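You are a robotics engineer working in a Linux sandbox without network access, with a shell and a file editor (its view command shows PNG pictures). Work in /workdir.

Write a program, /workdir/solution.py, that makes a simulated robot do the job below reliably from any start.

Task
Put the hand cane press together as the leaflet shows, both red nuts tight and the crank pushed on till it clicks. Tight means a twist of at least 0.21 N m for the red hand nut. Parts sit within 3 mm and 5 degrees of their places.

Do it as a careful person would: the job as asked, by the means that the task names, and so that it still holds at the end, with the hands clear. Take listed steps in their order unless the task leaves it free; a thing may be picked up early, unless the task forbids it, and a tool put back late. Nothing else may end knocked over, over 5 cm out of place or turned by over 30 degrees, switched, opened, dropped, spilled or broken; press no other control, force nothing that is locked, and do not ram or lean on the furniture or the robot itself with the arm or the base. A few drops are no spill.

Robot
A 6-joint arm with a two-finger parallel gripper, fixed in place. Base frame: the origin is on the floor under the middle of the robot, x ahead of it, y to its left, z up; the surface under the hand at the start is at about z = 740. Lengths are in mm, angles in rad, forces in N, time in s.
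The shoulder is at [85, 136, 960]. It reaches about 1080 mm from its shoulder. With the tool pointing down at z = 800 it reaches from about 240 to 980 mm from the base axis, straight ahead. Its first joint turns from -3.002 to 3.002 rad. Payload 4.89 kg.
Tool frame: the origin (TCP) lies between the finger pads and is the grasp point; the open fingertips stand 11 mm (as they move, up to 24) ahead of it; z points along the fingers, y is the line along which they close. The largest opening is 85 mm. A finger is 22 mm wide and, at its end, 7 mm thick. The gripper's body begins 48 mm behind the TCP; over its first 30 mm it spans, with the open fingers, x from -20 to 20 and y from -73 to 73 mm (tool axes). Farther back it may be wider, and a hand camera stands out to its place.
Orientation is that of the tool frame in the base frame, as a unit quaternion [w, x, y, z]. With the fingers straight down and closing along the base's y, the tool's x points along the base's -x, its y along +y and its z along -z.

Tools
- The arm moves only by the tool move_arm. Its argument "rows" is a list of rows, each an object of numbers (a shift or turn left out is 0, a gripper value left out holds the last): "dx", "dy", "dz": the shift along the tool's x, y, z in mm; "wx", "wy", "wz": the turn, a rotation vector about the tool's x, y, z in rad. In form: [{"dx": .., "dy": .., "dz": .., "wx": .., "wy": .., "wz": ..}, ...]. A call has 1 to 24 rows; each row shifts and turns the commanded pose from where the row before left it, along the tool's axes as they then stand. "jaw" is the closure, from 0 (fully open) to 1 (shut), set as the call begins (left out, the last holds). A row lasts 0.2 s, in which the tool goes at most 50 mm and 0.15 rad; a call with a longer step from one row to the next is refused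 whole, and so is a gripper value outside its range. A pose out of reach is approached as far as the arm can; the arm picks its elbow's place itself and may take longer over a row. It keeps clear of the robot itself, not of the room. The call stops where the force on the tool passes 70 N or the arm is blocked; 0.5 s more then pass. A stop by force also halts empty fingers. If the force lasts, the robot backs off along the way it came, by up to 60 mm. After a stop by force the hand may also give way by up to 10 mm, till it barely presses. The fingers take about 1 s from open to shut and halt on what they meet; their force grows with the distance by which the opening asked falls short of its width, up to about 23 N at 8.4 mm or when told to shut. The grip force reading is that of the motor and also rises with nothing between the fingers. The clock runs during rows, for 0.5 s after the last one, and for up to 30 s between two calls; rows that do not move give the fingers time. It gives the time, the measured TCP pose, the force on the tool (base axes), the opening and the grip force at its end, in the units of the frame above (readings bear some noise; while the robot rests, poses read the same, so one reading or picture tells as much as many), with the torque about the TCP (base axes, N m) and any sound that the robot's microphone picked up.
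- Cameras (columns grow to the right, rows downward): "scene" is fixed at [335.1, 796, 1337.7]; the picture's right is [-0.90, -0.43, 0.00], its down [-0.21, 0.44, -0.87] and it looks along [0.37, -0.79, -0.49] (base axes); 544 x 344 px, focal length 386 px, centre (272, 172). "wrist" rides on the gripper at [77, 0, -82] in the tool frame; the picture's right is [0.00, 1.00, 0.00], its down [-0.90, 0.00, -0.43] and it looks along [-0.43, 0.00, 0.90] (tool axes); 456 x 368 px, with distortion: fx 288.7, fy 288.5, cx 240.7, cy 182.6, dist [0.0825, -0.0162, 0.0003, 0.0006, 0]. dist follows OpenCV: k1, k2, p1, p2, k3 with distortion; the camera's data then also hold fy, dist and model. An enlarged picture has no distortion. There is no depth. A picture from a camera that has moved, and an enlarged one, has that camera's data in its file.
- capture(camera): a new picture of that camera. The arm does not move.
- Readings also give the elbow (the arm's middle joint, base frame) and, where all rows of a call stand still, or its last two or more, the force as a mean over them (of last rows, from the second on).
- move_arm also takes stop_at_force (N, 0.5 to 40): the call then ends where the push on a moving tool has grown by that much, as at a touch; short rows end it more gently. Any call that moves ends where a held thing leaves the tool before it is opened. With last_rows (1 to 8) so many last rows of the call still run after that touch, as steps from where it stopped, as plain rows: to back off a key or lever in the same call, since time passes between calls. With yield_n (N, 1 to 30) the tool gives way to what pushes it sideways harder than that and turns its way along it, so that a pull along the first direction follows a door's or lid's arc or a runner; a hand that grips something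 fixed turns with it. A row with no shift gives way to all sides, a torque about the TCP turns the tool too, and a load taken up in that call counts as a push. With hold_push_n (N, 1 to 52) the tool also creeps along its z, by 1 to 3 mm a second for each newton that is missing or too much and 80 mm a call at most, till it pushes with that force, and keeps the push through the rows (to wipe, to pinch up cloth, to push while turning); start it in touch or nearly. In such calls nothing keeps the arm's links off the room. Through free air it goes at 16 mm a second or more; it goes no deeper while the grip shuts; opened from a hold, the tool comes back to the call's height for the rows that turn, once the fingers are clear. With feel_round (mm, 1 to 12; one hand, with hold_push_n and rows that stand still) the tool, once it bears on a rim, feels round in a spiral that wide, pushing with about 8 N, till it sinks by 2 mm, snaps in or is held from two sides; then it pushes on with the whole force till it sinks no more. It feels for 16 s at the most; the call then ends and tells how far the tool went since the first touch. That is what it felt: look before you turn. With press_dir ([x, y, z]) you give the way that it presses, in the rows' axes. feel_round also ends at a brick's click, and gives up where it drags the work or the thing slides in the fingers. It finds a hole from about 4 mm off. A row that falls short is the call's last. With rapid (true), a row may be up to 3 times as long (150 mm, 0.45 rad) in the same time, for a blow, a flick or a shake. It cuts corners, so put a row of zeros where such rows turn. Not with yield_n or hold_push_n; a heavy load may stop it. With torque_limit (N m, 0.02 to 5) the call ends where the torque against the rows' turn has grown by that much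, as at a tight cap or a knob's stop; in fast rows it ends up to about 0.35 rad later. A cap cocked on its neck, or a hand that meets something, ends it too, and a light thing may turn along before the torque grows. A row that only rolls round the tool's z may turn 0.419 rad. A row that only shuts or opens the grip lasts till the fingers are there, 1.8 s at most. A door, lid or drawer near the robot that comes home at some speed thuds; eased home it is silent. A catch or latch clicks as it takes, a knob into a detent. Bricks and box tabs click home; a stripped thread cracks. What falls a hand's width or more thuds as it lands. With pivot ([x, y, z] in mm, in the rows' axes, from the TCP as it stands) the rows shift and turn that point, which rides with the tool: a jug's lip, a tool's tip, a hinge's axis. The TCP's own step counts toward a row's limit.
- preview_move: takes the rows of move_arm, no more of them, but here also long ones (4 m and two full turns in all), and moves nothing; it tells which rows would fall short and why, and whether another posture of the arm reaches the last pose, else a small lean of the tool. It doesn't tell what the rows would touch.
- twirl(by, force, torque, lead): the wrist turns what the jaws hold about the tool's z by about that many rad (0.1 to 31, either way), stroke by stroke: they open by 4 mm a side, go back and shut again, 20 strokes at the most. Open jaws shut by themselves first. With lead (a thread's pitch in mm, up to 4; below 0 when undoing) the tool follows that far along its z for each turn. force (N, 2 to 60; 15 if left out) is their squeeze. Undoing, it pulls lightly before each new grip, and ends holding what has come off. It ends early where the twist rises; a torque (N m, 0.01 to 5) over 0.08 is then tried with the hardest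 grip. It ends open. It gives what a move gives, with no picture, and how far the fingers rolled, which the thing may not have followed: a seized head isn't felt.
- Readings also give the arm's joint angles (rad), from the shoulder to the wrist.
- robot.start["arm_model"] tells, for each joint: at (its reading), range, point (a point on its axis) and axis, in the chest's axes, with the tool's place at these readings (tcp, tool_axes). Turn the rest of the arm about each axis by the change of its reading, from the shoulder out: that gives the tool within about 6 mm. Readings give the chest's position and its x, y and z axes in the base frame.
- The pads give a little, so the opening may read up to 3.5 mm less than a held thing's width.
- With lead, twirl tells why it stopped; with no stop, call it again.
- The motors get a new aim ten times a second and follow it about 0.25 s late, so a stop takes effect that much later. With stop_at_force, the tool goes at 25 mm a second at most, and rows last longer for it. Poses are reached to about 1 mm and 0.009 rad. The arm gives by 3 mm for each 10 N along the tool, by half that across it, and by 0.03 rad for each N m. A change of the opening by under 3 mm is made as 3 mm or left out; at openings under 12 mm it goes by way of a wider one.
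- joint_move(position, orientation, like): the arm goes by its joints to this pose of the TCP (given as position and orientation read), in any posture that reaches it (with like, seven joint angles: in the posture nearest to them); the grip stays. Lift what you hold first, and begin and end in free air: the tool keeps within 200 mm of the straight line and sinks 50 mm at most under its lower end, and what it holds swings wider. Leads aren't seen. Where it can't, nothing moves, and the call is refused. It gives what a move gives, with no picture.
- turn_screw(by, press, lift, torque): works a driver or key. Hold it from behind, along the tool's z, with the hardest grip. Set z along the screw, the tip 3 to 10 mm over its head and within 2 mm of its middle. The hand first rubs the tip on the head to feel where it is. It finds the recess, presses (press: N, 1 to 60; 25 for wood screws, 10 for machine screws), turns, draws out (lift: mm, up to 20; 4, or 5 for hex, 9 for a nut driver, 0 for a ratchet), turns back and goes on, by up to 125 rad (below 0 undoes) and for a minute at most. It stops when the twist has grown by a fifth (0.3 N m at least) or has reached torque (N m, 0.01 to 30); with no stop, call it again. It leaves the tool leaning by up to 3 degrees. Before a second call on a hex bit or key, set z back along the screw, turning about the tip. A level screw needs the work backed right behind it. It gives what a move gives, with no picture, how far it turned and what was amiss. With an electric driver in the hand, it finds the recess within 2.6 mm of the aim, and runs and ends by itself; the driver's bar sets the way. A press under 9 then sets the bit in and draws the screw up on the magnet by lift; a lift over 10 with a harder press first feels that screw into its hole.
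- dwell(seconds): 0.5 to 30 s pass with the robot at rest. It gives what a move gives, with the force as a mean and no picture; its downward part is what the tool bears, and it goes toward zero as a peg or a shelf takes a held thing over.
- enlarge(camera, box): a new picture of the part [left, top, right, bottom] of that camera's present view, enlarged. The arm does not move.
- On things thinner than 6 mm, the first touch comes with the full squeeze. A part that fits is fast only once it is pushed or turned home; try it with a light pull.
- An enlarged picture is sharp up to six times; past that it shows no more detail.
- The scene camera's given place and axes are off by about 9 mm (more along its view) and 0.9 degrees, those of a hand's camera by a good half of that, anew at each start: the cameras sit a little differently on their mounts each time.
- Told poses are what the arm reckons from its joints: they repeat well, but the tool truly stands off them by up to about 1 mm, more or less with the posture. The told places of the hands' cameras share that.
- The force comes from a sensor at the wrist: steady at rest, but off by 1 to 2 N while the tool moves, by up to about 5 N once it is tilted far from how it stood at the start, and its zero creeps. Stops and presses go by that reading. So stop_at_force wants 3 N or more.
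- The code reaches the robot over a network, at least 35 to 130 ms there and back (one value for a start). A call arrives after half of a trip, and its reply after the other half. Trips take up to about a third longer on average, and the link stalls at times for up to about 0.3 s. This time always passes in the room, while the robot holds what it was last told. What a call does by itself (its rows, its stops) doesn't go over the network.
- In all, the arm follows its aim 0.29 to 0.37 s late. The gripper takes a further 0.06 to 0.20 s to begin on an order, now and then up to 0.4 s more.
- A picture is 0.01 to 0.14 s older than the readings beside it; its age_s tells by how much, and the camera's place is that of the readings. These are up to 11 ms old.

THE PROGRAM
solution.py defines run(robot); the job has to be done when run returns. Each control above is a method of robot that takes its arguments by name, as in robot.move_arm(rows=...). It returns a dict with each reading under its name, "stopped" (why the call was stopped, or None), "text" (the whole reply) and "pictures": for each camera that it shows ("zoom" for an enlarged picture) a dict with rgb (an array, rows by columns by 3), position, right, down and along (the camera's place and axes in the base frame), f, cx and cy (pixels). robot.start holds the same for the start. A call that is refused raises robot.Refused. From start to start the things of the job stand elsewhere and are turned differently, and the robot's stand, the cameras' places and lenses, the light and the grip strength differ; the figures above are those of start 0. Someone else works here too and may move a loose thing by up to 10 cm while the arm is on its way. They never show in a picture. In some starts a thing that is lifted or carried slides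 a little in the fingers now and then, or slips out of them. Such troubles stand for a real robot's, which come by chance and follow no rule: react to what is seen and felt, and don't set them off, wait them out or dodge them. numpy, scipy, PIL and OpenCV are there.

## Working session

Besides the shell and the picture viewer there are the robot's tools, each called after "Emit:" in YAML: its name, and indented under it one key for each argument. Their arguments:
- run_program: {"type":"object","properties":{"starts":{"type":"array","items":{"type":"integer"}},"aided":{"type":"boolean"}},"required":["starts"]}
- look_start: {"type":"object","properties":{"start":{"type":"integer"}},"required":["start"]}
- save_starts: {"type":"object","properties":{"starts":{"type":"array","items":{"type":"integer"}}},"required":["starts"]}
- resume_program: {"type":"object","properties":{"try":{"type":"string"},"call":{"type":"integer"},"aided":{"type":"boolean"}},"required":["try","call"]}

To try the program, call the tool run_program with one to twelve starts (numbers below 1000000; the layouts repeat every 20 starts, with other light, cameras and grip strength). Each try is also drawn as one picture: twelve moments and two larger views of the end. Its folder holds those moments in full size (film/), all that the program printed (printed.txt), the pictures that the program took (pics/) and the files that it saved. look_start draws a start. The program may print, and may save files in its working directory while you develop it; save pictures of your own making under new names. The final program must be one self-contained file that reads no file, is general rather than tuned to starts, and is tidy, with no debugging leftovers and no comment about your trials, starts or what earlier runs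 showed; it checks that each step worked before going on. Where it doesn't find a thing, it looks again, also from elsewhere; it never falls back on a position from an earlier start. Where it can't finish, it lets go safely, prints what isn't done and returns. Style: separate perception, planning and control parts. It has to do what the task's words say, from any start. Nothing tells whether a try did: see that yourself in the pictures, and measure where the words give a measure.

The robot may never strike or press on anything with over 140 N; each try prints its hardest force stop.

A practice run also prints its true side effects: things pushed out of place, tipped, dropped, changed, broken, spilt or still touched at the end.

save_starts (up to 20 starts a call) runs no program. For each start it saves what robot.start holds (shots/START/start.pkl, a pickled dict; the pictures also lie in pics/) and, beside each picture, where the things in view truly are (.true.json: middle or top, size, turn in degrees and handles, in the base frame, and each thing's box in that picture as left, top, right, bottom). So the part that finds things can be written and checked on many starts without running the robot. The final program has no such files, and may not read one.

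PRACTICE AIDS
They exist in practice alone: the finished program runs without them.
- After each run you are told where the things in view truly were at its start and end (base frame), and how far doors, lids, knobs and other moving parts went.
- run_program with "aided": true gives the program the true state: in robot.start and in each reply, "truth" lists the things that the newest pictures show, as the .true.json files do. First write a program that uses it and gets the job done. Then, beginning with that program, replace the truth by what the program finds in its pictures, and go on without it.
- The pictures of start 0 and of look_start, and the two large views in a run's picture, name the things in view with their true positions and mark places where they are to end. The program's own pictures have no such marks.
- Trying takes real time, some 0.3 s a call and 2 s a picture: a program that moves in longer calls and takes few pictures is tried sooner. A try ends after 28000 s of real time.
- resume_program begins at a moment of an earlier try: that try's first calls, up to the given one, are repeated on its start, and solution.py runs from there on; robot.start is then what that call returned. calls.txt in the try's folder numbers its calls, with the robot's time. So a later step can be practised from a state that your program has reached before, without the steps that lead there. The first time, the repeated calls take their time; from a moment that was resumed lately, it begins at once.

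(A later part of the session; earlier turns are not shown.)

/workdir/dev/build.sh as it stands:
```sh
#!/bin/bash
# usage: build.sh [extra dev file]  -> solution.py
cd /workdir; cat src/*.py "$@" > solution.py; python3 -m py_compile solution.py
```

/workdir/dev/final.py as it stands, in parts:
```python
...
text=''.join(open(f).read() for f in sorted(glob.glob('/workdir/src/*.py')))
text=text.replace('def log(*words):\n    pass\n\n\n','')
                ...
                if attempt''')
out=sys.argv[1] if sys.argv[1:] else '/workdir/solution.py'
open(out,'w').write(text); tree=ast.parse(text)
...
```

```bash
cd /workdir && python3 - <<'EOF'
p='/workdir/dev/final.py'; t=open(p).read()
t=t.replace("out=sys.argv","""text=text.replace('''        self.force = np.array(reply["contact_force"], float)
        self.reply = reply
''','')
out=sys.argv""",1)
open(p,'w').write(t)
EOF
python3 dev/final.py /tmp/final.py; dev/build.sh dev/x_common.py; tail -5 solution.py
```

```text
unused def run
2002 lines; longest 120
def run(robot): _run(Counting(robot))
def go_on(robot,path):
    job=restore(Counting(robot),path)
    for step in STEPS[len(job.bench.fitted):]: job.complete(step)
    job.pilot.rise(100)
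```

Emit:
run_program:
  starts: [200,201,202,203,204,205,206,207,208,209,210,211]

```text
start 200: the program ran to its end; ended at 1515 s after 624 calls; force stops 0; side effects: none; picture: runs/030_start200/film.png
truly, at the start (base frame, mm): juice pan middle [879.0, 195.0, 753.0], turned -59.0 degrees; juice sieve middle [908.0, 368.0, 758.0], turned -42.0 degrees; long-shaft roller middle [641.0, 319.0, 780.0], turned 172.0 degrees; short-shaft roller middle [726.0, 319.0, 780.0], turned 172.0 degrees; bronze bearing middle [809.0, -340.0, 765.0], turned 25.0 degrees; nylon bearing middle [644.0, -9.0, 760.0], turned 1.0 degrees; bronze bearing middle [612.0, -110.0, 765.0], turned -92.0 degrees; nylon bearing middle [653.0, -394.0, 760.0], turned 71.0 degrees; top bridge middle [658.0, -303.0, 752.0], turned 180.0 degrees; feed guard middle [1018.0, -278.0, 789.0], turned -126.0 degrees; red hand nut middle [627.0, 176.0, 750.0], turned -70.0 degrees; red hand nut middle [676.0, -205.0, 750.0], turned -8.0 degrees; hand crank middle [844.0, -194.0, 752.0], turned -145.0 degrees; roller cradle middle [683.0, 318.0, 760.0], turned -98.0 degrees
truly, at the end (base frame, mm): juice pan middle [791.0, -6.0, 763.0], turned -90.0 degrees; juice sieve middle [791.0, -6.0, 772.0], turned -90.0 degrees; long-shaft roller middle [790.0, -11.0, 817.0], turned 0.0 degrees; short-shaft roller middle [790.0, 2.0, 867.0], turned 180.0 degrees; bronze bearing middle [790.0, -67.0, 843.0], turned -90.0 degrees; nylon bearing middle [790.0, 57.0, 888.0], turned -90.0 degrees; nylon bearing middle [790.0, -67.0, 888.0], turned 90.0 degrees; top bridge middle [791.0, -5.0, 920.0], turned -90.0 degrees; feed guard middle [750.0, -5.0, 843.0], turned -90.0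 degrees; red hand nut middle [764.0, -67.0, 926.0], turned -142.0 degrees; red hand nut middle [816.0, 57.0, 926.0], turned 38.0 degrees; hand crank middle [791.0, -125.0, 789.0], turned 180.0 degrees; guard stand middle [1019.0, -276.0, 753.0], turned -126.0 degrees; cane press leaflet middle [1089.0, 49.0, 873.0], turned -92.0 degrees
The press is together: both nuts are tight and the crank has clicked on.

start 201: the program ran to its end; ended at 1347 s after 522 calls; force stops 0; side effects: none; picture: runs/030_start201/film.png
truly, at the start (base frame, mm): juice pan middle [759.0, 285.0, 753.0], turned -132.0 degrees; juice sieve middle [744.0, 528.0, 758.0], turned 19.0 degrees; long-shaft roller middle [523.0, 407.0, 780.0], turned 161.0 degrees; short-shaft roller middle [606.0, 392.0, 780.0], turned 161.0 degrees; bronze bearing middle [563.0, 121.0, 765.0], turned 55.0 degrees; nylon bearing middle [492.0, -126.0, 760.0], turned -103.0 degrees; bronze bearing middle [503.0, 14.0, 765.0], turned -38.0 degrees; nylon bearing middle [668.0, -48.0, 760.0], turned 92.0 degrees; top bridge middle [631.0, -185.0, 752.0], turned -114.0 degrees; feed guard middle [895.0, -233.0, 789.0], turned -123.0 degrees; red hand nut middle [516.0, 240.0, 750.0], turned -13.0 degrees; red hand nut middle [640.0, 254.0, 750.0], turned -135.0 degrees; hand crank middle [803.0, -78.0, 752.0], turned -145.0 degrees
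truly, at the end (base frame, mm): juice pan middle [691.0, 94.0, 763.0], turned -90.0 degrees; juice sieve middle [691.0, 95.0, 772.0], turned 90.0 degrees; long-shaft roller middle [690.0, 89.0, 817.0], turned 0.0 degrees; short-shaft roller middle [690.0, 102.0, 867.0], turned 180.0 degrees; bronze bearing middle [690.0, 33.0, 843.0], turned 90.0 degrees; nylon bearing middle [690.0, 157.0, 888.0], turned -90.0 degrees; nylon bearing middle [690.0, 33.0, 888.0], turned -90.0 degrees; top bridge middle [690.0, 95.0, 920.0], turned -90.0 degrees; feed guard middle [651.0, 95.0, 843.0], turned -90.0 degrees; red hand nut middle [664.0, 33.0, 926.0], turned -65.0 degrees; red hand nut middle [716.0, 157.0, 926.0], turned -165.0 degrees; hand crank middle [691.0, -24.0, 789.0], turned -180.0 degrees; guard stand middle [895.0, -233.0, 753.0], turned -123.0 degrees; cane press leaflet middle [1009.0, 166.0, 873.0], turned -95.0 degrees
The press is together: both nuts are tight and the crank has clicked on.

start 202: the program ran to its end; ended at 1328 s after 540 calls; force stops 0; side effects: none; picture: runs/030_start202/film.png
truly, at the start (base frame, mm): juice pan middle [952.0, 171.0, 753.0], turned 68.0 degrees; juice sieve middle [880.0, 399.0, 758.0], turned -152.0 degrees; long-shaft roller middle [666.0, 274.0, 780.0], turned -172.0 degrees; short-shaft roller middle [747.0, 298.0, 780.0], turned -172.0 degrees; bronze bearing middle [675.0, -5.0, 765.0], turned 78.0 degrees; nylon bearing middle [695.0, -122.0, 760.0], turned 92.0 degrees; bronze bearing middle [663.0, -370.0, 765.0], turned -47.0 degrees; nylon bearing middle [639.0, -197.0, 760.0], turned 138.0 degrees; top bridge middle [793.0, -365.0, 752.0], turned 76.0 degrees;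 feed guard middle [969.0, -363.0, 789.0], turned -62.0 degrees; red hand nut middle [721.0, -180.0, 750.0], turned -51.0 degrees; red hand nut middle [819.0, 156.0, 750.0], turned -68.0 degrees; hand crank middle [966.0, -200.0, 752.0], turned -154.0 degrees
truly, at the end (base frame, mm): juice pan middle [840.0, -5.0, 763.0], turned -90.0 degrees; juice sieve middle [840.0, -5.0, 772.0], turned -90.0 degrees; long-shaft roller middle [840.0, -10.0, 817.0], turned 0.0 degrees; short-shaft roller middle [840.0, 2.0, 867.0], turned -180.0 degrees; nylon bearing middle [840.0, 57.0, 888.0], turned 90.0 degrees; bronze bearing middle [840.0, -67.0, 843.0], turned -90.0 degrees; nylon bearing middle [840.0, -67.0, 888.0], turned 90.0 degrees; top bridge middle [839.0, -5.0, 920.0], turned 90.0 degrees; feed guard middle [800.0, -5.0, 843.0], turned -90.0 degrees; red hand nut middle [814.0, -67.0, 926.0], turned -98.0 degrees; red hand nut middle [866.0, 57.0, 926.0], turned -102.0 degrees; hand crank middle [840.0, -124.0, 789.0], turned 180.0 degrees; cane press leaflet middle [1162.0, 10.0, 873.0], turned -94.0 degrees
The press is together: both nuts are tight and the crank has clicked on.

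start 203: the program ran to its end; ended at 1308 s after 546 calls; force stops 0; side effects: none; picture: runs/030_start203/film.png
truly, at the start (base frame, mm): juice pan middle [776.0, 233.0, 753.0], turned -123.0 degrees; juice sieve middle [850.0, 418.0, 758.0], turned 73.0 degrees; long-shaft roller middle [541.0, 376.0, 780.0], turned -165.0 degrees; short-shaft roller middle [619.0, 410.0, 780.0], turned -165.0 degrees; bronze bearing middle [592.0, 136.0, 765.0], turned 139.0 degrees; nylon bearing middle [618.0, -254.0, 760.0], turned -152.0 degrees; bronze bearing middle [474.0, -12.0, 765.0], turned -16.0 degrees; nylon bearing middle [536.0, 144.0, 760.0], turned 6.0 degrees; top bridge middle [566.0, -101.0, 752.0], turned 77.0 degrees; feed guard middle [830.0, -245.0, 789.0], turned -93.0 degrees; red hand nut middle [563.0, 71.0, 750.0], turned -124.0 degrees; red hand nut middle [706.0, -45.0, 750.0], turned 143.0 degrees; hand crank middle [810.0, -120.0, 752.0], turned -142.0 degrees
truly, at the end (base frame, mm): juice pan middle [690.0, 94.0, 763.0], turned -90.0 degrees; juice sieve middle [691.0, 94.0, 772.0], turned 90.0 degrees; long-shaft roller middle [690.0, 90.0, 817.0], turned 0.0 degrees; short-shaft roller middle [691.0, 102.0, 867.0], turned 180.0 degrees; bronze bearing middle [690.0, 32.0, 843.0], turned 90.0 degrees; nylon bearing middle [690.0, 157.0, 888.0], turned -90.0 degrees; bronze bearing middle [690.0, 158.0, 843.0], turned -90.0 degrees; nylon bearing middle [690.0, 34.0, 888.0], turned -90.0 degrees; top bridge middle [691.0, 95.0, 920.0], turned 90.0 degrees; feed guard middle [651.0, 95.0, 843.0], turned -90.0 degrees; red hand nut middle [664.0, 33.0, 926.0], turned -102.0 degrees; red hand nut middle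 [716.0, 157.0, 926.0], turned 106.0 degrees; hand crank middle [691.0, -24.0, 789.0], turned -180.0 degrees; guard stand middle [830.0, -245.0, 753.0], turned -93.0 degrees; cane press leaflet middle [974.0, 81.0, 873.0], turned -88.0 degrees
The press is together: both nuts are tight and the crank has clicked on.

start 204: the program ran to its end; ended at 1375 s after 542 calls; force stops 0; side effects: none; picture: runs/030_start204/film.png
truly, at the start (base frame, mm): juice pan middle [883.0, 268.0, 753.0], turned 157.0 degrees; juice sieve middle [887.0, 471.0, 758.0], turned -92.0 degrees; long-shaft roller middle [651.0, 399.0, 780.0], turned -171.0 degrees; short-shaft roller middle [732.0, 425.0, 780.0], turned -171.0 degrees; bronze bearing middle [606.0, -131.0, 765.0], turned 104.0 degrees; nylon bearing middle [772.0, -39.0, 760.0], turned -173.0 degrees; bronze bearing middle [686.0, -25.0, 765.0], turned -132.0 degrees; nylon bearing middle [610.0, -255.0, 760.0], turned -93.0 degrees; top bridge middle [724.0, -194.0, 752.0], turned -126.0 degrees; feed guard middle [882.0, -219.0, 789.0], turned -95.0 degrees; red hand nut middle [649.0, 81.0, 750.0], turned -75.0 degrees; red hand nut middle [694.0, 233.0, 750.0], turned -65.0 degrees; hand crank middle [891.0, -40.0, 752.0], turned -124.0 degrees; roller cradle middle [691.0, 411.0, 760.0], turned -81.0 degrees
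truly, at the end (base frame, mm): juice pan middle [790.0, 94.0, 763.0], turned 90.0 degrees; juice sieve middle [790.0, 95.0, 772.0], turned -90.0 degrees; long-shaft roller middle [790.0, 90.0, 817.0], turned 0.0 degrees; short-shaft roller middle [791.0, 102.0, 867.0], turned -180.0 degrees; bronze bearing middle [790.0, 158.0, 843.0], turned 90.0 degrees; nylon bearing middle [790.0, 158.0, 888.0], turned 90.0 degrees; bronze bearing middle [790.0, 33.0, 843.0], turned -90.0 degrees; nylon bearing middle [790.0, 33.0, 888.0], turned -90.0 degrees; top bridge middle [789.0, 95.0, 920.0], turned -90.0 degrees; feed guard middle [751.0, 95.0, 843.0], turned -90.0 degrees; red hand nut middle [816.0, 157.0, 926.0], turned -51.0 degrees; red hand nut middle [764.0, 33.0, 926.0], turned -105.0 degrees; hand crank middle [790.0, -23.0, 789.0], turned 180.0 degrees; cane press leaflet middle [1082.0, 66.0, 873.0], turned -88.0 degrees
The press is together: both nuts are tight and the crank has clicked on.

start 205: the program ran to its end; ended at 1418 s after 567 calls; force stops 0; side effects: none; picture: runs/030_start205/film.png
truly, at the start (base frame, mm): juice pan middle [820.0, 276.0, 753.0], turned 84.0 degrees; juice sieve middle [935.0, 439.0, 758.0], turned 145.0 degrees; long-shaft roller middle [599.0, 284.0, 780.0], turned 174.0 degrees; short-shaft roller middle [684.0, 288.0, 780.0], turned 174.0 degrees; bronze bearing middle [846.0, 138.0, 765.0], turned 143.0 degrees; nylon bearing middle [648.0, -184.0, 760.0], turned -8.0 degrees; bronze bearing middle [604.0, -363.0, 765.0], turned -84.0 degrees; nylon bearing middle [638.0, 62.0, 760.0], turned 124.0 degrees; top bridge middle [763.0, -322.0, 752.0], turned 85.0 degrees; feed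 guard middle [911.0, -372.0, 789.0], turned -117.0 degrees; red hand nut middle [920.0, -20.0, 750.0], turned -147.0 degrees; red hand nut middle [930.0, -102.0, 750.0], turned -79.0 degrees; hand crank middle [894.0, -186.0, 752.0], turned -156.0 degrees; roller cradle middle [641.0, 286.0, 760.0], turned -96.0 degrees
truly, at the end (base frame, mm): juice pan middle [791.0, -5.0, 763.0], turned 90.0 degrees; juice sieve middle [790.0, -5.0, 772.0], turned -90.0 degrees; long-shaft roller middle [790.0, -11.0, 817.0], turned 0.0 degrees; short-shaft roller middle [790.0, 3.0, 867.0], turned -180.0 degrees; bronze bearing middle [790.0, -67.0, 843.0], turned 90.0 degrees; nylon bearing middle [790.0, 57.0, 888.0], turned 90.0 degrees; nylon bearing middle [790.0, -67.0, 888.0], turned 90.0 degrees; top bridge middle [790.0, -6.0, 920.0], turned 89.0 degrees; feed guard middle [751.0, -5.0, 843.0], turned -90.0 degrees; red hand nut middle [816.0, 57.0, 926.0], turned -130.0 degrees; red hand nut middle [764.0, -67.0, 926.0], turned -64.0 degrees; hand crank middle [791.0, -124.0, 789.0], turned 180.0 degrees; guard stand middle [903.0, -368.0, 753.0], turned -117.0 degrees; cane press leaflet middle [1109.0, -72.0, 873.0], turned -86.0 degrees
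The press is together: both nuts are tight and the crank has clicked on.

start 206: the program ran to its end; ended at 1357 s after 542 calls; force stops 0; side effects: none; picture: runs/030_start206/film.png
truly, at the start (base frame, mm): juice pan middle [882.0, 200.0, 753.0], turned -147.0 degrees; juice sieve middle [775.0, 445.0, 758.0], turned 120.0 degrees; long-shaft roller middle [656.0, 260.0, 780.0], turned 173.0 degrees; short-shaft roller middle [741.0, 262.0, 780.0], turned 173.0 degrees; bronze bearing middle [636.0, 8.0, 765.0], turned -137.0 degrees; nylon bearing middle [626.0, -255.0, 760.0], turned -39.0 degrees; bronze bearing middle [749.0, -319.0, 765.0], turned 6.0 degrees; nylon bearing middle [824.0, -286.0, 760.0], turned 179.0 degrees; top bridge middle [732.0, -179.0, 752.0], turned -78.0 degrees; feed guard middle [929.0, -291.0, 789.0], turned -105.0 degrees; red hand nut middle [926.0, 83.0, 750.0], turned -112.0 degrees; red hand nut middle [792.0, -56.0, 750.0], turned 37.0 degrees; hand crank middle [894.0, -153.0, 752.0], turned -131.0 degrees
truly, at the end (base frame, mm): juice pan middle [790.0, 44.0, 763.0], turned -90.0 degrees; juice sieve middle [790.0, 45.0, 772.0], turned 90.0 degrees; long-shaft roller middle [790.0, 40.0, 817.0], turned 0.0 degrees; short-shaft roller middle [791.0, 52.0, 867.0], turned 180.0 degrees; nylon bearing middle [790.0, 107.0, 888.0], turned -90.0 degrees; bronze bearing middle [790.0, -17.0, 843.0], turned 90.0 degrees; nylon bearing middle [790.0, -17.0, 888.0], turned -90.0 degrees; top bridge middle [790.0, 44.0, 920.0], turned -90.0 degrees; feed guard middle [750.0, 45.0, 843.0], turned -90.0 degrees; red hand nut middle [816.0, 107.0, 926.0], turned -156.0 degrees; red hand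 nut middle [764.0, -17.0, 926.0], turned 11.0 degrees; hand crank middle [790.0, -74.0, 789.0], turned 180.0 degrees; guard stand middle [929.0, -291.0, 753.0], turned -105.0 degrees; cane press leaflet middle [1096.0, 64.0, 873.0], turned -83.0 degrees
The press is together: both nuts are tight and the crank has clicked on.

start 207: the program ran to its end; ended at 1363 s after 536 calls; force stops 0; side effects: none; picture: runs/030_start207/film.png
truly, at the start (base frame, mm): juice pan middle [721.0, 181.0, 753.0], turned -92.0 degrees; juice sieve middle [869.0, 277.0, 758.0], turned -174.0 degrees; long-shaft roller middle [491.0, 216.0, 780.0], turned -155.0 degrees; short-shaft roller middle [562.0, 262.0, 780.0], turned -155.0 degrees; bronze bearing middle [609.0, 105.0, 765.0], turned -126.0 degrees; nylon bearing middle [610.0, -150.0, 760.0], turned 146.0 degrees; bronze bearing middle [532.0, -151.0, 765.0], turned 5.0 degrees; nylon bearing middle [464.0, -142.0, 760.0], turned 27.0 degrees; top bridge middle [583.0, -301.0, 752.0], turned 135.0 degrees; feed guard middle [742.0, -344.0, 789.0], turned -69.0 degrees; red hand nut middle [478.0, 27.0, 750.0], turned -94.0 degrees; red hand nut middle [491.0, -70.0, 750.0], turned 174.0 degrees; hand crank middle [732.0, -212.0, 752.0], turned -136.0 degrees; roller cradle middle [527.0, 238.0, 760.0], turned -65.0 degrees
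truly, at the end (base frame, mm): juice pan middle [640.0, -6.0, 763.0], turned -90.0 degrees; juice sieve middle [640.0, -6.0, 772.0], turned -90.0 degrees; long-shaft roller middle [640.0, -9.0, 817.0], turned 0.0 degrees; short-shaft roller middle [641.0, 2.0, 867.0], turned 180.0 degrees; bronze bearing middle [640.0, -67.0, 843.0], turned 90.0 degrees; nylon bearing middle [640.0, 57.0, 888.0], turned 90.0 degrees; bronze bearing middle [640.0, 57.0, 843.0], turned -90.0 degrees; nylon bearing middle [640.0, -67.0, 888.0], turned 90.0 degrees; top bridge middle [640.0, -5.0, 920.0], turned 90.0 degrees; feed guard middle [600.0, -6.0, 843.0], turned -90.0 degrees; red hand nut middle [666.0, 57.0, 926.0], turned -76.0 degrees; red hand nut middle [614.0, -67.0, 926.0], turned -176.0 degrees; hand crank middle [640.0, -123.0, 789.0], turned 180.0 degrees; cane press leaflet middle [914.0, -89.0, 873.0], turned -88.0 degrees; guard stand middle [742.0, -344.0, 753.0], turned -69.0 degrees
The press is together: both nuts are tight and the crank has clicked on.

start 208: the program ran to its end; ended at 1366 s after 560 calls; force stops 0; side effects: none; picture: runs/030_start208/film.png
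truly, at the start (base frame, mm): juice pan middle [855.0, 158.0, 753.0], turned -86.0 degrees; juice sieve middle [876.0, 327.0, 758.0], turned 21.0 degrees; long-shaft roller middle [654.0, 202.0, 780.0], turned -179.0 degrees; short-shaft roller middle [738.0, 217.0, 780.0], turned -179.0 degrees; bronze bearing middle [584.0, 17.0, 765.0], turned 77.0 degrees; nylon bearing middle [661.0, 25.0, 760.0], turned -48.0 degrees; bronze bearing middle [629.0, -404.0, 765.0], turned -52.0 degrees; nylon bearing middle [841.0, -454.0, 760.0], turned 111.0 degrees; top bridge middle [725.0, -402.0, 752.0], turned -95.0 degrees; feed guard middle [977.0, -371.0, 789.0], turned -98.0 degrees; red hand nut middle [755.0, -181.0, 750.0], turned -96.0 degrees; red hand nut middle [621.0, -41.0, 750.0], turned -96.0 degrees; hand crank middle [891.0, -238.0, 752.0], turned -163.0 degrees
truly, at the end (base frame, mm): juice pan middle [790.0, -55.0, 763.0], turned -90.0 degrees; juice sieve middle [790.0, -56.0, 772.0], turned 90.0 degrees; long-shaft roller middle [790.0, -61.0, 817.0], turned 0.0 degrees; short-shaft roller middle [790.0, -47.0, 867.0], turned 180.0 degrees; bronze bearing middle [790.0, 8.0, 843.0], turned 90.0 degrees; nylon bearing middle [790.0, 8.0, 888.0], turned -90.0 degrees; bronze bearing middle [790.0, -117.0, 843.0], turned -90.0 degrees; nylon bearing middle [790.0, -117.0, 888.0], turned 90.0 degrees; top bridge middle [790.0, -56.0, 920.0], turned -90.0 degrees; feed guard middle [750.0, -54.0, 843.0], turned -90.0 degrees; red hand nut middle [764.0, -117.0, 926.0], turned -76.0 degrees; red hand nut middle [816.0, 7.0, 926.0], turned -79.0 degrees; hand crank middle [790.0, -174.0, 789.0], turned 180.0 degrees; cane press leaflet middle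 [1095.0, -59.0, 873.0], turned -82.0 degrees
The press is together: both nuts are tight and the crank has clicked on.

start 209: the program ran to its end; ended at 1433 s after 587 calls; force stops 0; side effects: none; picture: runs/030_start209/film.png
truly, at the start (base frame, mm): juice pan middle [780.0, 332.0, 753.0], turned 129.0 degrees; juice sieve middle [803.0, 496.0, 758.0], turned -35.0 degrees; long-shaft roller middle [524.0, 305.0, 780.0], turned -173.0 degrees; short-shaft roller middle [606.0, 328.0, 780.0], turned -173.0 degrees; bronze bearing middle [506.0, -194.0, 765.0], turned -137.0 degrees; nylon bearing middle [694.0, -61.0, 760.0], turned 104.0 degrees; bronze bearing middle [534.0, -1.0, 765.0], turned -169.0 degrees; nylon bearing middle [742.0, -209.0, 760.0], turned 180.0 degrees; top bridge middle [620.0, -189.0, 752.0], turned -75.0 degrees; feed guard middle [831.0, -171.0, 789.0], turned -62.0 degrees; red hand nut middle [688.0, 12.0, 750.0], turned -23.0 degrees; red hand nut middle [840.0, 123.0, 750.0], turned 83.0 degrees; hand crank middle [795.0, -32.0, 752.0], turned -150.0 degrees
truly, at the end (base frame, mm): juice pan middle [690.0, 145.0, 763.0], turned 90.0 degrees; juice sieve middle [691.0, 145.0, 772.0], turned -90.0 degrees; long-shaft roller middle [690.0, 140.0, 817.0], turned 0.0 degrees; short-shaft roller middle [690.0, 152.0, 867.0], turned 180.0 degrees; nylon bearing middle [690.0, 208.0, 888.0], turned 90.0 degrees; bronze bearing middle [690.0, 83.0, 843.0], turned -90.0 degrees; nylon bearing middle [690.0, 83.0, 888.0], turned 90.0 degrees; top bridge middle [689.0, 145.0, 920.0], turned -90.0 degrees; feed guard middle [651.0, 145.0, 843.0], turned -90.0 degrees; red hand nut middle [664.0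, 83.0, 926.0], turned -12.0 degrees; red hand nut middle [716.0, 207.0, 926.0], turned 101.0 degrees; hand crank middle [690.0, 26.0, 789.0], turned 180.0 degrees; cane press leaflet middle [991.0, 87.0, 873.0], turned -91.0 degrees
The press is together: both nuts are tight and the crank has clicked on.

start 210: the program ran to its end; ended at 1442 s after 579 calls; force stops 0; side effects: none; picture: runs/030_start210/film.png
truly, at the start (base frame, mm): juice pan middle [766.0, 181.0, 753.0], turned 94.0 degrees; juice sieve middle [628.0, 348.0, 758.0], turned 174.0 degrees; long-shaft roller middle [562.0, 156.0, 780.0], turned -173.0 degrees; short-shaft roller middle [643.0, 179.0, 780.0], turned -173.0 degrees; bronze bearing middle [460.0, -397.0, 765.0], turned 148.0 degrees; nylon bearing middle [632.0, -170.0, 760.0], turned -109.0 degrees; bronze bearing middle [618.0, -269.0, 765.0], turned -2.0 degrees; nylon bearing middle [504.0, -244.0, 760.0], turned -154.0 degrees; top bridge middle [601.0, -389.0, 752.0], turned 155.0 degrees; feed guard middle [779.0, -373.0, 789.0], turned -83.0 degrees; red hand nut middle [509.0, 14.0, 750.0], turned -80.0 degrees; red hand nut middle [513.0, -58.0, 750.0], turned 157.0 degrees; hand crank middle [766.0, -234.0, 752.0], turned -130.0 degrees; roller cradle middle [602.0, 166.0, 760.0], turned -83.0 degrees
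truly, at the end (base frame, mm): juice pan middle [689.0, -56.0, 763.0], turned 90.0 degrees; juice sieve middle [690.0, -55.0, 772.0], turned 90.0 degrees; long-shaft roller middle [690.0, -60.0, 817.0], turned 0.0 degrees; short-shaft roller middle [690.0, -48.0, 867.0], turned 180.0 degrees; bronze bearing middle [690.0, -117.0, 843.0], turned 90.0 degrees; nylon bearing middle [690.0, 7.0, 888.0], turned -89.0 degrees; nylon bearing middle [690.0, -117.0, 888.0], turned 90.0 degrees; top bridge middle [690.0, -55.0, 920.0], turned 90.0 degrees; feed guard middle [650.0, -55.0, 843.0], turned -90.0 degrees; red hand nut middle [664.0, -117.0, 926.0], turned -127.0 degrees; red hand nut middle [716.0, 7.0, 926.0], turned 176.0 degrees; hand crank middle [689.0, -174.0, 789.0], turned 180.0 degrees; guard stand middle [779.0, -373.0, 753.0], turned -83.0 degrees; cane press leaflet middle [972.0, -144.0, 873.0], turned -101.0 degrees
The press is together: both nuts are tight and the crank has clicked on.

start 211: the program ran to its end; ended at 1436 s after 591 calls; force stops 0; side effects: none; picture: runs/030_start211/film.png
truly, at the start (base frame, mm): juice pan middle [646.0, 288.0, 753.0], turned 93.0 degrees; juice sieve middle [806.0, 215.0, 758.0], turned -62.0 degrees; long-shaft roller middle [867.0, 436.0, 780.0], turned 45.0 degrees; short-shaft roller middle [816.0, 368.0, 780.0], turned 45.0 degrees; bronze bearing middle [305.0, 740.0, 765.0], turned 44.0 degrees; nylon bearing middle [319.0, 826.0, 760.0], turned -74.0 degrees; bronze bearing middle [494.0, 589.0, 765.0], turned 89.0 degrees; nylon bearing middle [599.0, 710.0, 760.0], turned -47.0 degrees; top bridge middle [420.0, 806.0, 752.0], turned 35.0 degrees; feed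 guard middle [258.0, 672.0, 789.0], turned 154.0 degrees; red hand nut middle [649.0, 647.0, 750.0], turned -68.0 degrees; red hand nut middle [923.0, 477.0, 750.0], turned 107.0 degrees; hand crank middle [384.0, 607.0, 752.0], turned 62.0 degrees; cane press leaflet middle [296.0, 317.0, 873.0], turned 136.0 degrees; guard stand middle [258.0, 672.0, 753.0], turned 154.0 degrees
truly, at the end (base frame, mm): juice pan middle [569.0, 506.0, 763.0], turned -45.0 degrees; juice sieve middle [569.0, 506.0, 772.0], turned -46.0 degrees; long-shaft roller middle [565.0, 510.0, 817.0], turned -135.0 degrees; short-shaft roller middle [574.0, 501.0, 867.0], turned 45.0 degrees; nylon bearing middle [614.0, 462.0, 888.0], turned -45.0 degrees; bronze bearing middle [525.0, 550.0, 843.0], turned 135.0 degrees; nylon bearing middle [526.0, 549.0, 888.0], turned -45.0 degrees; top bridge middle [569.0, 505.0, 920.0], turned -45.0 degrees; feed guard middle [598.0, 534.0, 843.0], turned 135.0 degrees; red hand nut middle [595.0, 443.0, 926.0], turned -85.0 degrees; red hand nut middle [544.0, 568.0, 926.0], turned 132.0 degrees; hand crank middle [484.0, 590.0, 789.0], turned 45.0 degrees; guard stand middle [258.0, 672.0, 753.0], turned 154.0 degrees; cane press leaflet middle [296.0, 317.0, 873.0], turned 136.0 degrees
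The press is together: both nuts are tight and the crank has clicked on.
```

```bash
cd /workdir && for d in runs/030_*; do echo $d $(grep -c twirl $d/log.txt) $(grep -E "SOUND" $d/log.txt | cut -c1-60 | tr '\n' ';'); grep -E "TROUBLE|LOST|gone|detour|SHORT|touch on" $d/log.txt | cut -c1-160; done
```

```text
runs/030_start200 8 247 SOUND heard: thud;601 SOUND heard: snap;
247 TROUBLE a move was stopped in row 10: the held thing left the tool; the commanded pose is now the measured one
248 LOST bronze bearing [810.7 -336.8 988.9]
266 detour to [907.4 -348.9 740.9]
431 TROUBLE the feed guard doesn't go in
runs/030_start201 8 499 SOUND heard: snap;
runs/030_start202 8 518 SOUND heard: snap;
144 TROUBLE the juice sieve isn't where it was
144 LOST juice sieve [897.2 349.8 850.8]
runs/030_start203 8 524 SOUND heard: snap;
391 TROUBLE a move was stopped in row 5: the held thing left the tool; the commanded pose is now the measured one
392 LOST top bridge [567.3 -101.3 870.9]
runs/030_start204 8 519 SOUND heard: snap;
runs/030_start205 8 544 SOUND heard: snap;
376 TROUBLE the feed guard doesn't go in
runs/030_start206 8 519 SOUND heard: snap;
493 TROUBLE the hand crank isn't where it was
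493 LOST hand crank [921.8 -151.2 829.1]
runs/030_start207 8 513 SOUND heard: snap;
148 TROUBLE the juice sieve isn't where it was
148 LOST juice sieve [873.4 225.8 850.2]
runs/030_start208 8 538 SOUND heard: snap;
168 TROUBLE the juice sieve doesn't go in
runs/030_start209 8 126 SOUND heard: thud;159 SOUND heard: thud;564 SOUND heard: snap;
126 TROUBLE a move was stopped in row 18: the held thing left the tool; the commanded pose is now the measured one
127 LOST juice pan [772.4 210.5 1014.9]
159 TROUBLE a move was stopped in row 14: the held thing left the tool; the commanded pose is now the measured one
160 LOST juice pan [772.7 321.6 1014.3]
runs/030_start210 8 303 SOUND heard: thud;556 SOUND heard: snap;
303 TROUBLE a move was stopped in row 12: the held thing left the tool; the commanded pose is now the measured one
304 LOST nylon bearing [504.9 -242.7 1027.8]
349 detour to [529.3 -275.6 739.5]
runs/030_start211 8 568 SOUND heard: snap;
125 TROUBLE the juice pan doesn't go in
264 detour to [481.6 605.6 739.9]
```

View /workdir/runs/030_start211/film.png

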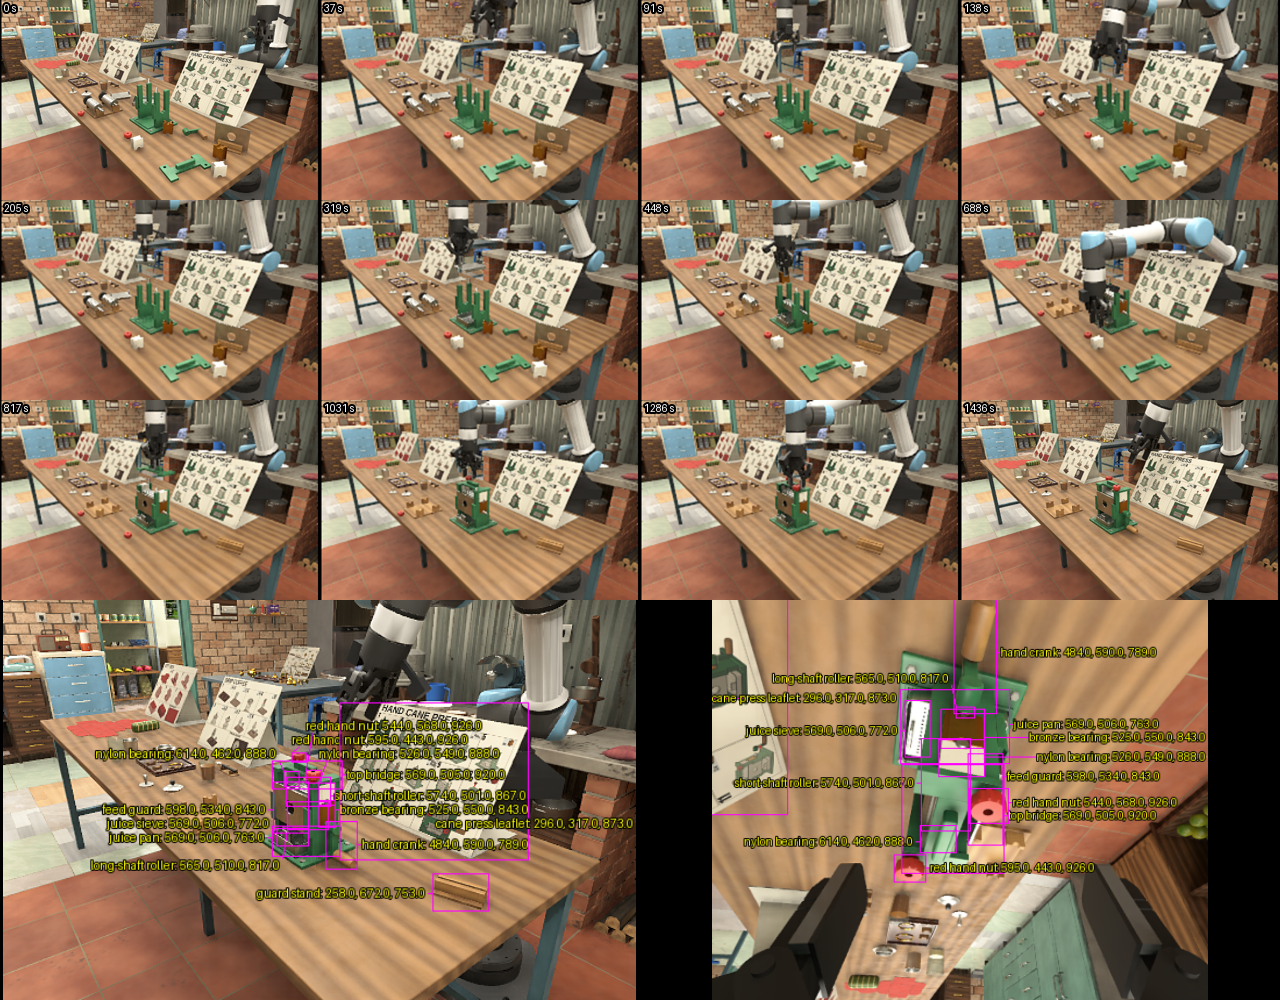

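```bash
cd /workdir && for s in 200 205 208 211; do echo "--- $s"; grep -B13 -A18 "doesn't go in" runs/030_start$s/log.txt | cut -c1-150; done; grep -B3 -A3 "== juice sieve" runs/030_start208/log.txt | head -5
```

```text
--- 200
402 SAVED 8
402 == feed guard
405 grasp Hold(centre=(0, -20, 81), closing=0, width=4, depth=5, rock=-0.21, roll=0.0) 1.11 60.02
410 seen 0.95 [0.1 -0.3 0.2 | -0.0 -0.0 -0.1]
414 gripped 4.00 [-0.1 1.1 -0.5 | 0.0 0.0 0.2] [0.1 -0.1 2.0] 30.50
415 lifted [-0.2 0.4 -2.1] (-0.07 -0.03 -0.01)
416 load 0.85 [0.4 1.0 -3.9 | 0.1 -0.1 -0.0]
420 load 0.77 [-0.1 0.6 0.3 | -0.0 -0.0 0.3]
420 press 0.72 [-0.2 0.4 0.0 | 0.0 0.0 0.0]
425 load 0.82 [-0.1 0.6 0.2 | -0.0 -0.0 0.3]
425 press 0.73 [-0.2 0.0 0.1 | -0.0 0.0 -0.0]
429 settled [-0.1 -0.2 69.5 | -0.2 -0.2 -0.2] [-0.3 -0.2 -1.3]
430 in [0.0 -0.3 53.1 | -0.1 -0.2 -0.2] [-0.1 -0.3 -1.9] (0.02 -0.02 0.00)
431 TROUBLE the feed guard doesn't go in
437 down [1.7 -0.9 10.6 | 0.5 -0.1 -0.4]
439 == feed guard
443 grasp Hold(centre=(0, -20, 81), closing=0, width=4, depth=5, rock=-0.21, roll=0.0) 1.11 60.02
447 seen 0.75 [3.7 -0.6 -0.1 | 0.0 0.0 0.1]
451 gripped 4.00 [-0.5 -0.7 -0.6 | 0.4 0.4 -0.3] [-0.4 1.3 2.5] 31.00
452 lifted [0.2 0.4 -2.1] (-0.04 0.03 -0.01)
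453 load 0.86 [0.9 -0.8 -3.8 | -0.1 -0.1 -0.7]
457 load 0.83 [1.0 -1.2 0.2 | -0.2 -0.0 -0.5]
457 press 0.70 [-0.3 0.1 0.2 | -0.0 0.0 -0.0]
460 load 0.90 [0.9 -1.0 -3.8 | -0.2 -0.1 -0.5]
460 press 0.72 [-0.1 0.1 -0.1 | -0.0 0.0 0.0]
464 settled [0.2 0.3 70.4 | -0.0 0.1 -0.1] [-0.1 -0.2 -1.1]
465 in [-0.0 0.0 -0.3 | -0.1 0.2 -0.1] [0.3 0.0 0.1] (-0.06 -0.04 0.02)
472 placed 0.95 (0.91 0.96) [0.2 0.4 0.1 | 0.1 -0.4 -0.0] 0.37
472 cpu 4
472 SAVED 9
472 == top bridge
475 grasp Hold(centre=(0, 0, 18), closing=0, width=14, depth=6, rock=0.0, roll=0.0) 0.00 36.00
--- 205
349 SAVED 8
349 == feed guard
352 grasp Hold(centre=(0, 0, 81), closing=0, width=4, depth=5, rock=-0.07, roll=0.0) 0.28 37.34
357 seen 0.98 [0.3 -0.3 0.0 | -0.0 0.0 -0.1]
361 gripped 4.10 [0.4 -0.1 0.2 | -0.1 -0.2 0.1] [0.1 0.0 0.5] 33.40
362 lifted [-0.2 -0.2 -1.5] (0.03 -0.02 -0.01)
363 load 0.89 [0.2 0.2 -0.2 | -0.0 0.0 0.3]
367 load 0.92 [0.1 0.0 0.1 | 0.0 -0.0 0.1]
367 press 0.61 [-0.1 -0.1 0.1 | -0.0 0.0 0.0]
370 load 0.78 [0.1 0.0 0.1 | 0.0 0.0 0.4]
370 press 0.67 [-0.0 0.1 -0.2 | -0.0 0.0 -0.0]
374 settled [-0.1 0.6 69.5 | 0.2 0.3 0.0] [0.0 -0.6 -1.6]
375 in [-0.4 1.4 56.7 | 0.6 0.2 0.0] [0.1 -0.1 -0.4] (0.00 -0.03 0.00)
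376 TROUBLE the feed guard doesn't go in
382 down [0.5 -0.3 0.3 | -0.3 0.1 -0.4]
384 == feed guard
388 grasp Hold(centre=(0, 0, 81), closing=0, width=4, depth=5, rock=-0.07, roll=0.0) 0.28 37.34
392 seen 0.98 [-3.5 -0.1 0.0 | -0.0 0.0 -0.1]
396 gripped 4.10 [0.6 -0.2 -0.0 | -0.2 -0.1 0.1] [-0.3 0.0 0.5] 34.10
397 lifted [-0.1 0.8 -1.5] (-0.11 -0.01 0.00)
398 load 0.87 [0.1 0.2 -0.3 | 0.0 -0.0 0.3]
402 load 0.92 [0.0 0.0 -0.1 | 0.0 -0.1 0.3]
402 press 0.68 [-0.1 -0.0 0.1 | -0.0 0.0 -0.0]
405 load 0.83 [0.0 0.0 -0.0 | 0.0 -0.1 0.4]
405 press 0.69 [0.0 0.1 -0.0 | -0.0 0.0 -0.0]
409 settled [0.5 0.5 70.0 | -0.2 -0.2 0.4] [-0.1 0.2 -1.6]
410 in [1.5 -0.2 -0.0 | -0.1 -0.3 -0.1] [0.3 0.0 0.7] (-0.06 -0.01 0.04)
417 placed 0.97 (0.96 0.96) [1.3 0.2 0.1 | -0.0 -0.2 0.0] 1.20
417 cpu 3
417 SAVED 9
417 == top bridge
420 grasp Hold(centre=(0, 0, 18), closing=0, width=14, depth=6, rock=0.0, roll=0.0) 0.00 36.00
--- 208
141 SAVED 1
141 == juice sieve
145 grasp Hold(centre=(52, 0, 31), closing=0, width=3, depth=5, rock=0.0, roll=0.0) 0.26 25.00
148 seen 0.71 [0.4 0.9 -1.3 | -0.2 -0.1 0.0]
152 gripped 4.20 [0.1 0.6 -0.0 | -0.2 0.4 -0.3] [-0.2 -0.4 0.5] 36.90
153 lifted [-0.2 -0.3 -0.9] (-0.01 -0.06 -0.03)
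154 load 0.74 [-0.0 0.9 0.2 | 0.2 0.1 -0.3]
158 load 0.82 [0.1 0.8 0.1 | 0.2 0.1 -0.5]
158 press 0.72 [0.5 -0.2 0.0 | -0.0 -0.0 -0.0]
161 load 0.80 [0.3 0.7 -0.1 | -0.5 -0.0 -1.4]
161 press 0.85 [0.3 0.2 0.0 | 0.0 -0.0 -0.0]
165 settled [-0.1 -0.0 26.8 | 0.1 -0.1 0.0] [0.0 -0.2 -0.1]
166 in [0.1 -0.2 9.3 | -0.1 0.3 -0.1] [-0.2 -0.1 -0.5] (0.06 0.00 -0.05)
168 TROUBLE the juice sieve doesn't go in
174 down [-0.8 -1.0 0.6 | -0.1 0.5 1.4]
176 == juice sieve
180 grasp Hold(centre=(52, 0, 31), closing=0, width=3, depth=5, rock=0.0, roll=0.0) 0.26 25.00
184 seen 0.80 [0.1 0.7 -0.3 | 0.0 -0.0 0.1]
188 gripped 4.20 [-0.4 -0.2 -0.1 | 0.3 -0.1 -0.3] [-0.4 -0.8 0.2] 37.60
189 lifted [-0.1 -0.5 -1.2] (0.03 -0.01 -0.02)
190 load 0.69 [0.5 -0.2 0.1 | 0.0 0.0 -0.3]
194 load 0.79 [0.4 -0.2 0.1 | -0.1 -0.0 -0.4]
194 press 0.70 [0.2 0.1 0.1 | -0.0 -0.0 0.0]
196 press 0.76 [0.3 0.2 0.0 | -0.0 0.0 -0.0]
200 settled [0.5 0.0 27.5 | 0.2 -0.1 0.3] [-0.3 -0.1 -0.6]
201 in [0.2 -0.6 -0.3 | 0.1 -0.1 0.3] [-0.4 -0.5 0.4] (0.01 -0.13 0.02)
209 placed 0.71 (0.66 0.77) [-0.4 -1.1 -0.2 | 0.2 0.0 0.1] 1.19
209 cpu 4
209 SAVED 2
209 == long-shaft roller
212 grasp Hold(centre=(0, 6, 0), closing=0, width=47.8, depth=11, rock=0.0, roll=0.0) 0.06 69.80
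215 seen 0.70 [0.6 0.6 0.0 | -0.0 -0.0 -0.0]
--- 211
101 fits ((nut 0.73))
101 lead red 849 [642.9 646.5 770.0] red hand nut [0.0 0.0 1.0 740.6]
104 fits ((bear 0.21) (guar 0.94))
104 lead pale 831 [275.0 681.4 770.0] feed guard [0.0 0.0 1.0 746.2]
104 SAVED 0
104 == juice pan
107 grasp Hold(centre=(60.75, 0, 18), closing=0, width=1.5, depth=8, rock=0.0, roll=0.0) 0.30 23.50
111 seen 0.83 [1.7 -0.3 -0.2 | -0.1 -0.1 0.0]
115 gripped 2.80 [-0.2 -0.9 -0.5 | 0.0 0.3 0.4] [-0.1 0.7 0.3] 25.40
116 lifted [-0.1 0.5 -0.9] (-0.08 -0.08 -0.01)
117 load 0.92 [0.5 -0.4 0.0 | -0.3 -0.0 0.5]
122 load 0.71 [8.1 -0.7 -4.4 | 0.8 -0.2 0.7]
122 press 0.78 [0.4 0.1 0.1 | 0.0 -0.0 -0.0]
125 TROUBLE the juice pan doesn't go in
132 down [-0.3 8.4 5.0 | 0.1 0.8 -0.5]
134 == juice pan
138 grasp Hold(centre=(60.75, 0, 18), closing=0, width=1.5, depth=8, rock=0.0, roll=0.0) 0.30 23.50
141 seen 0.93 [0.7 0.7 -0.2 | -0.0 -0.1 -0.0]
145 gripped 2.80 [0.0 -1.1 -0.8 | 0.2 -0.0 0.0] [-0.9 0.1 1.9] 25.20
146 lifted [0.1 0.8 -1.4] (-0.11 -0.04 -0.01)
147 load 0.89 [0.2 -0.6 0.1 | -0.1 -0.0 0.0]
152 load 0.60 [0.3 -0.8 -0.2 | 0.4 -0.0 0.3]
152 press 0.79 [0.4 0.1 0.2 | 0.0 -0.0 -0.0]
154 press 0.71 [-0.3 -0.3 0.1 | -0.0 -0.0 0.0]
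158 settled [-0.2 0.1 10.0 | -0.1 -0.2 0.0] [-0.6 0.8 -0.5]
159 in [-0.4 0.2 0.7 | -0.1 0.1 0.0] [1.0 -0.5 0.6] (0.05 0.00 -0.08)
166 placed 0.78 (0.92 0.58) [-0.1 -1.1 0.4 | 0.1 0.3 0.2] 1.18
166 cpu 3
166 SAVED 1
166 == juice sieve
170 grasp Hold(centre=(52, 0, 31), closing=0, width=3, depth=5, rock=0.0, roll=0.0) 0.26 25.00
174 seen 0.84 [0.7 0.6 -0.1 | -0.2 -0.1 0.0]
141 placed 0.73 (0.69 0.75) [-0.6 -0.6 -0.2 | 0.1 0.4 0.1] 0.83
141 cpu 2
141 SAVED 1
141 == juice sieve
145 grasp Hold(centre=(52, 0, 31), closing=0, width=3, depth=5, rock=0.0, roll=0.0) 0.26 25.00
```

```bash
cd /workdir && for f in runs/0*/log.txt; do awk -v f=$f '/ == /{p=$0} /STOP.*left the tool/{print f, p}' $f; done | cut -c1-100; echo; grep -c "== feed guard" runs/0*/log.txt | awk -F: '{s+=$2} END {print s, "guard carries"}'; grep -h " == " runs/0*/log.txt | wc -l
```

```text
runs/016_start7/log.txt 468 == hand crank
runs/019_start106/log.txt 373 == red hand nut
runs/020_start116/log.txt 99 == juice sieve
runs/020_start126/log.txt 212 == short-shaft roller
runs/020_start126/log.txt 443 == hand crank
runs/020_start131/log.txt 420 == red hand nut
runs/021_start118/log.txt 416 == hand crank
runs/021_start128/log.txt 98 == juice sieve
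runs/021_start128/log.txt 169 == bronze bearing
runs/021_start135/log.txt 320 == top bridge
runs/025_start102/log.txt 384 == drop bronze bearing
runs/025_start109/log.txt 394 == drop bronze bearing
runs/025_start116/log.txt 321 == drop bronze bearing
runs/026_start105/log.txt 197 == long-shaft roller
runs/029_start109/log.txt 104 == juice pan
runs/029_start109/log.txt 187 == long-shaft roller
runs/029_start109/log.txt 187 == long-shaft roller
runs/029_start109/log.txt 247 == bronze bearing
runs/030_start200/log.txt 233 == bronze bearing
runs/030_start203/log.txt 376 == top bridge
runs/030_start209/log.txt 111 == juice pan
runs/030_start209/log.txt 145 == juice pan
runs/030_start210/log.txt 289 == nylon bearing

79 guard carries
810
```

```bash
cd /workdir && ls shots | head -30; python3 - <<'EOF'
import json,glob
f=sorted(glob.glob('/workdir/shots/0/pics/*.true.json'))
print(f)
for t in json.load(open(f[0])) if isinstance(json.load(open(f[0])),list) else json.load(open(f[0])).get('things',[]):
    print({k:v for k,v in t.items() if k!='box'})
EOF
```

```text
0
1
10
11
12
13
14
15
16
17
18
19
2
3
4
5
6
7
8
9
['/workdir/shots/0/pics/000_scene.true.json', '/workdir/shots/0/pics/000_wrist.true.json']
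{'name': 'juice pan', 'centre': [879.0, 195.0, 753.0], 'size': [96.0, 124.0, 26.0], 'yaw': -59.0, 'tilt': 0, 'foot_top_z': [740.0, 766.0]}
{'name': 'juice sieve', 'centre': [908.0, 368.0, 758.0], 'size': [86.0, 114.0, 36.0], 'yaw': -42.0, 'tilt': 0, 'foot_top_z': [740.0, 776.0]}
{'name': 'long-shaft roller', 'centre': [641.0, 319.0, 780.0], 'size': [49.0, 49.0, 187.0], 'yaw': 172.0, 'tilt': 90, 'foot_top_z': [753.0, 806.0]}
{'name': 'short-shaft roller', 'centre': [726.0, 319.0, 780.0], 'size': [49.0, 49.0, 162.0], 'yaw': 172.0, 'tilt': 90, 'foot_top_z': [753.0, 806.0]}
{'name': 'bronze bearing', 'centre': [809.0, -340.0, 765.0], 'size': [23.0, 40.0, 50.0], 'yaw': 25.0, 'tilt': 0, 'foot_top_z': [740.0, 790.0]}
{'name': 'nylon bearing', 'centre': [644.0, -9.0, 760.0], 'size': [23.0, 40.0, 40.0], 'yaw': 1.0, 'tilt': 0, 'foot_top_z': [740.0, 780.0]}
{'name': 'bronze bearing', 'centre': [612.0, -110.0, 765.0], 'size': [23.0, 40.0, 50.0], 'yaw': -92.0, 'tilt': 0, 'foot_top_z': [740.0, 790.0]}
{'name': 'nylon bearing', 'centre': [653.0, -394.0, 760.0], 'size': [23.0, 40.0, 40.0], 'yaw': 71.0, 'tilt': 0, 'foot_top_z': [740.0, 780.0]}
{'name': 'top bridge', 'centre': [658.0, -303.0, 752.0], 'size': [152.0, 74.0, 24.0], 'yaw': 180.0, 'tilt': 0, 'foot_top_z': [740.0, 764.0]}
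{'name': 'feed guard', 'centre': [1018.0, -278.0, 789.0], 'size': [122.0, 4.0, 86.0], 'yaw': -126.0, 'tilt': 0, 'foot_top_z': [746.0, 832.0]}
{'name': 'red hand nut', 'centre': [627.0, 176.0, 750.0], 'size': [32.0, 32.0, 20.0], 'yaw': -70.0, 'tilt': 0, 'foot_top_z': [740.0, 760.0]}
{'name': 'red hand nut', 'centre': [676.0, -205.0, 750.0], 'size': [32.0, 32.0, 20.0], 'yaw': -8.0, 'tilt': 0, 'foot_top_z': [740.0, 760.0]}
{'name': 'hand crank', 'centre': [844.0, -194.0, 752.0], 'size': [24.0, 80.0, 76.0], 'yaw': -145.0, 'tilt': 90, 'foot_top_z': [740.0, 764.0]}
```

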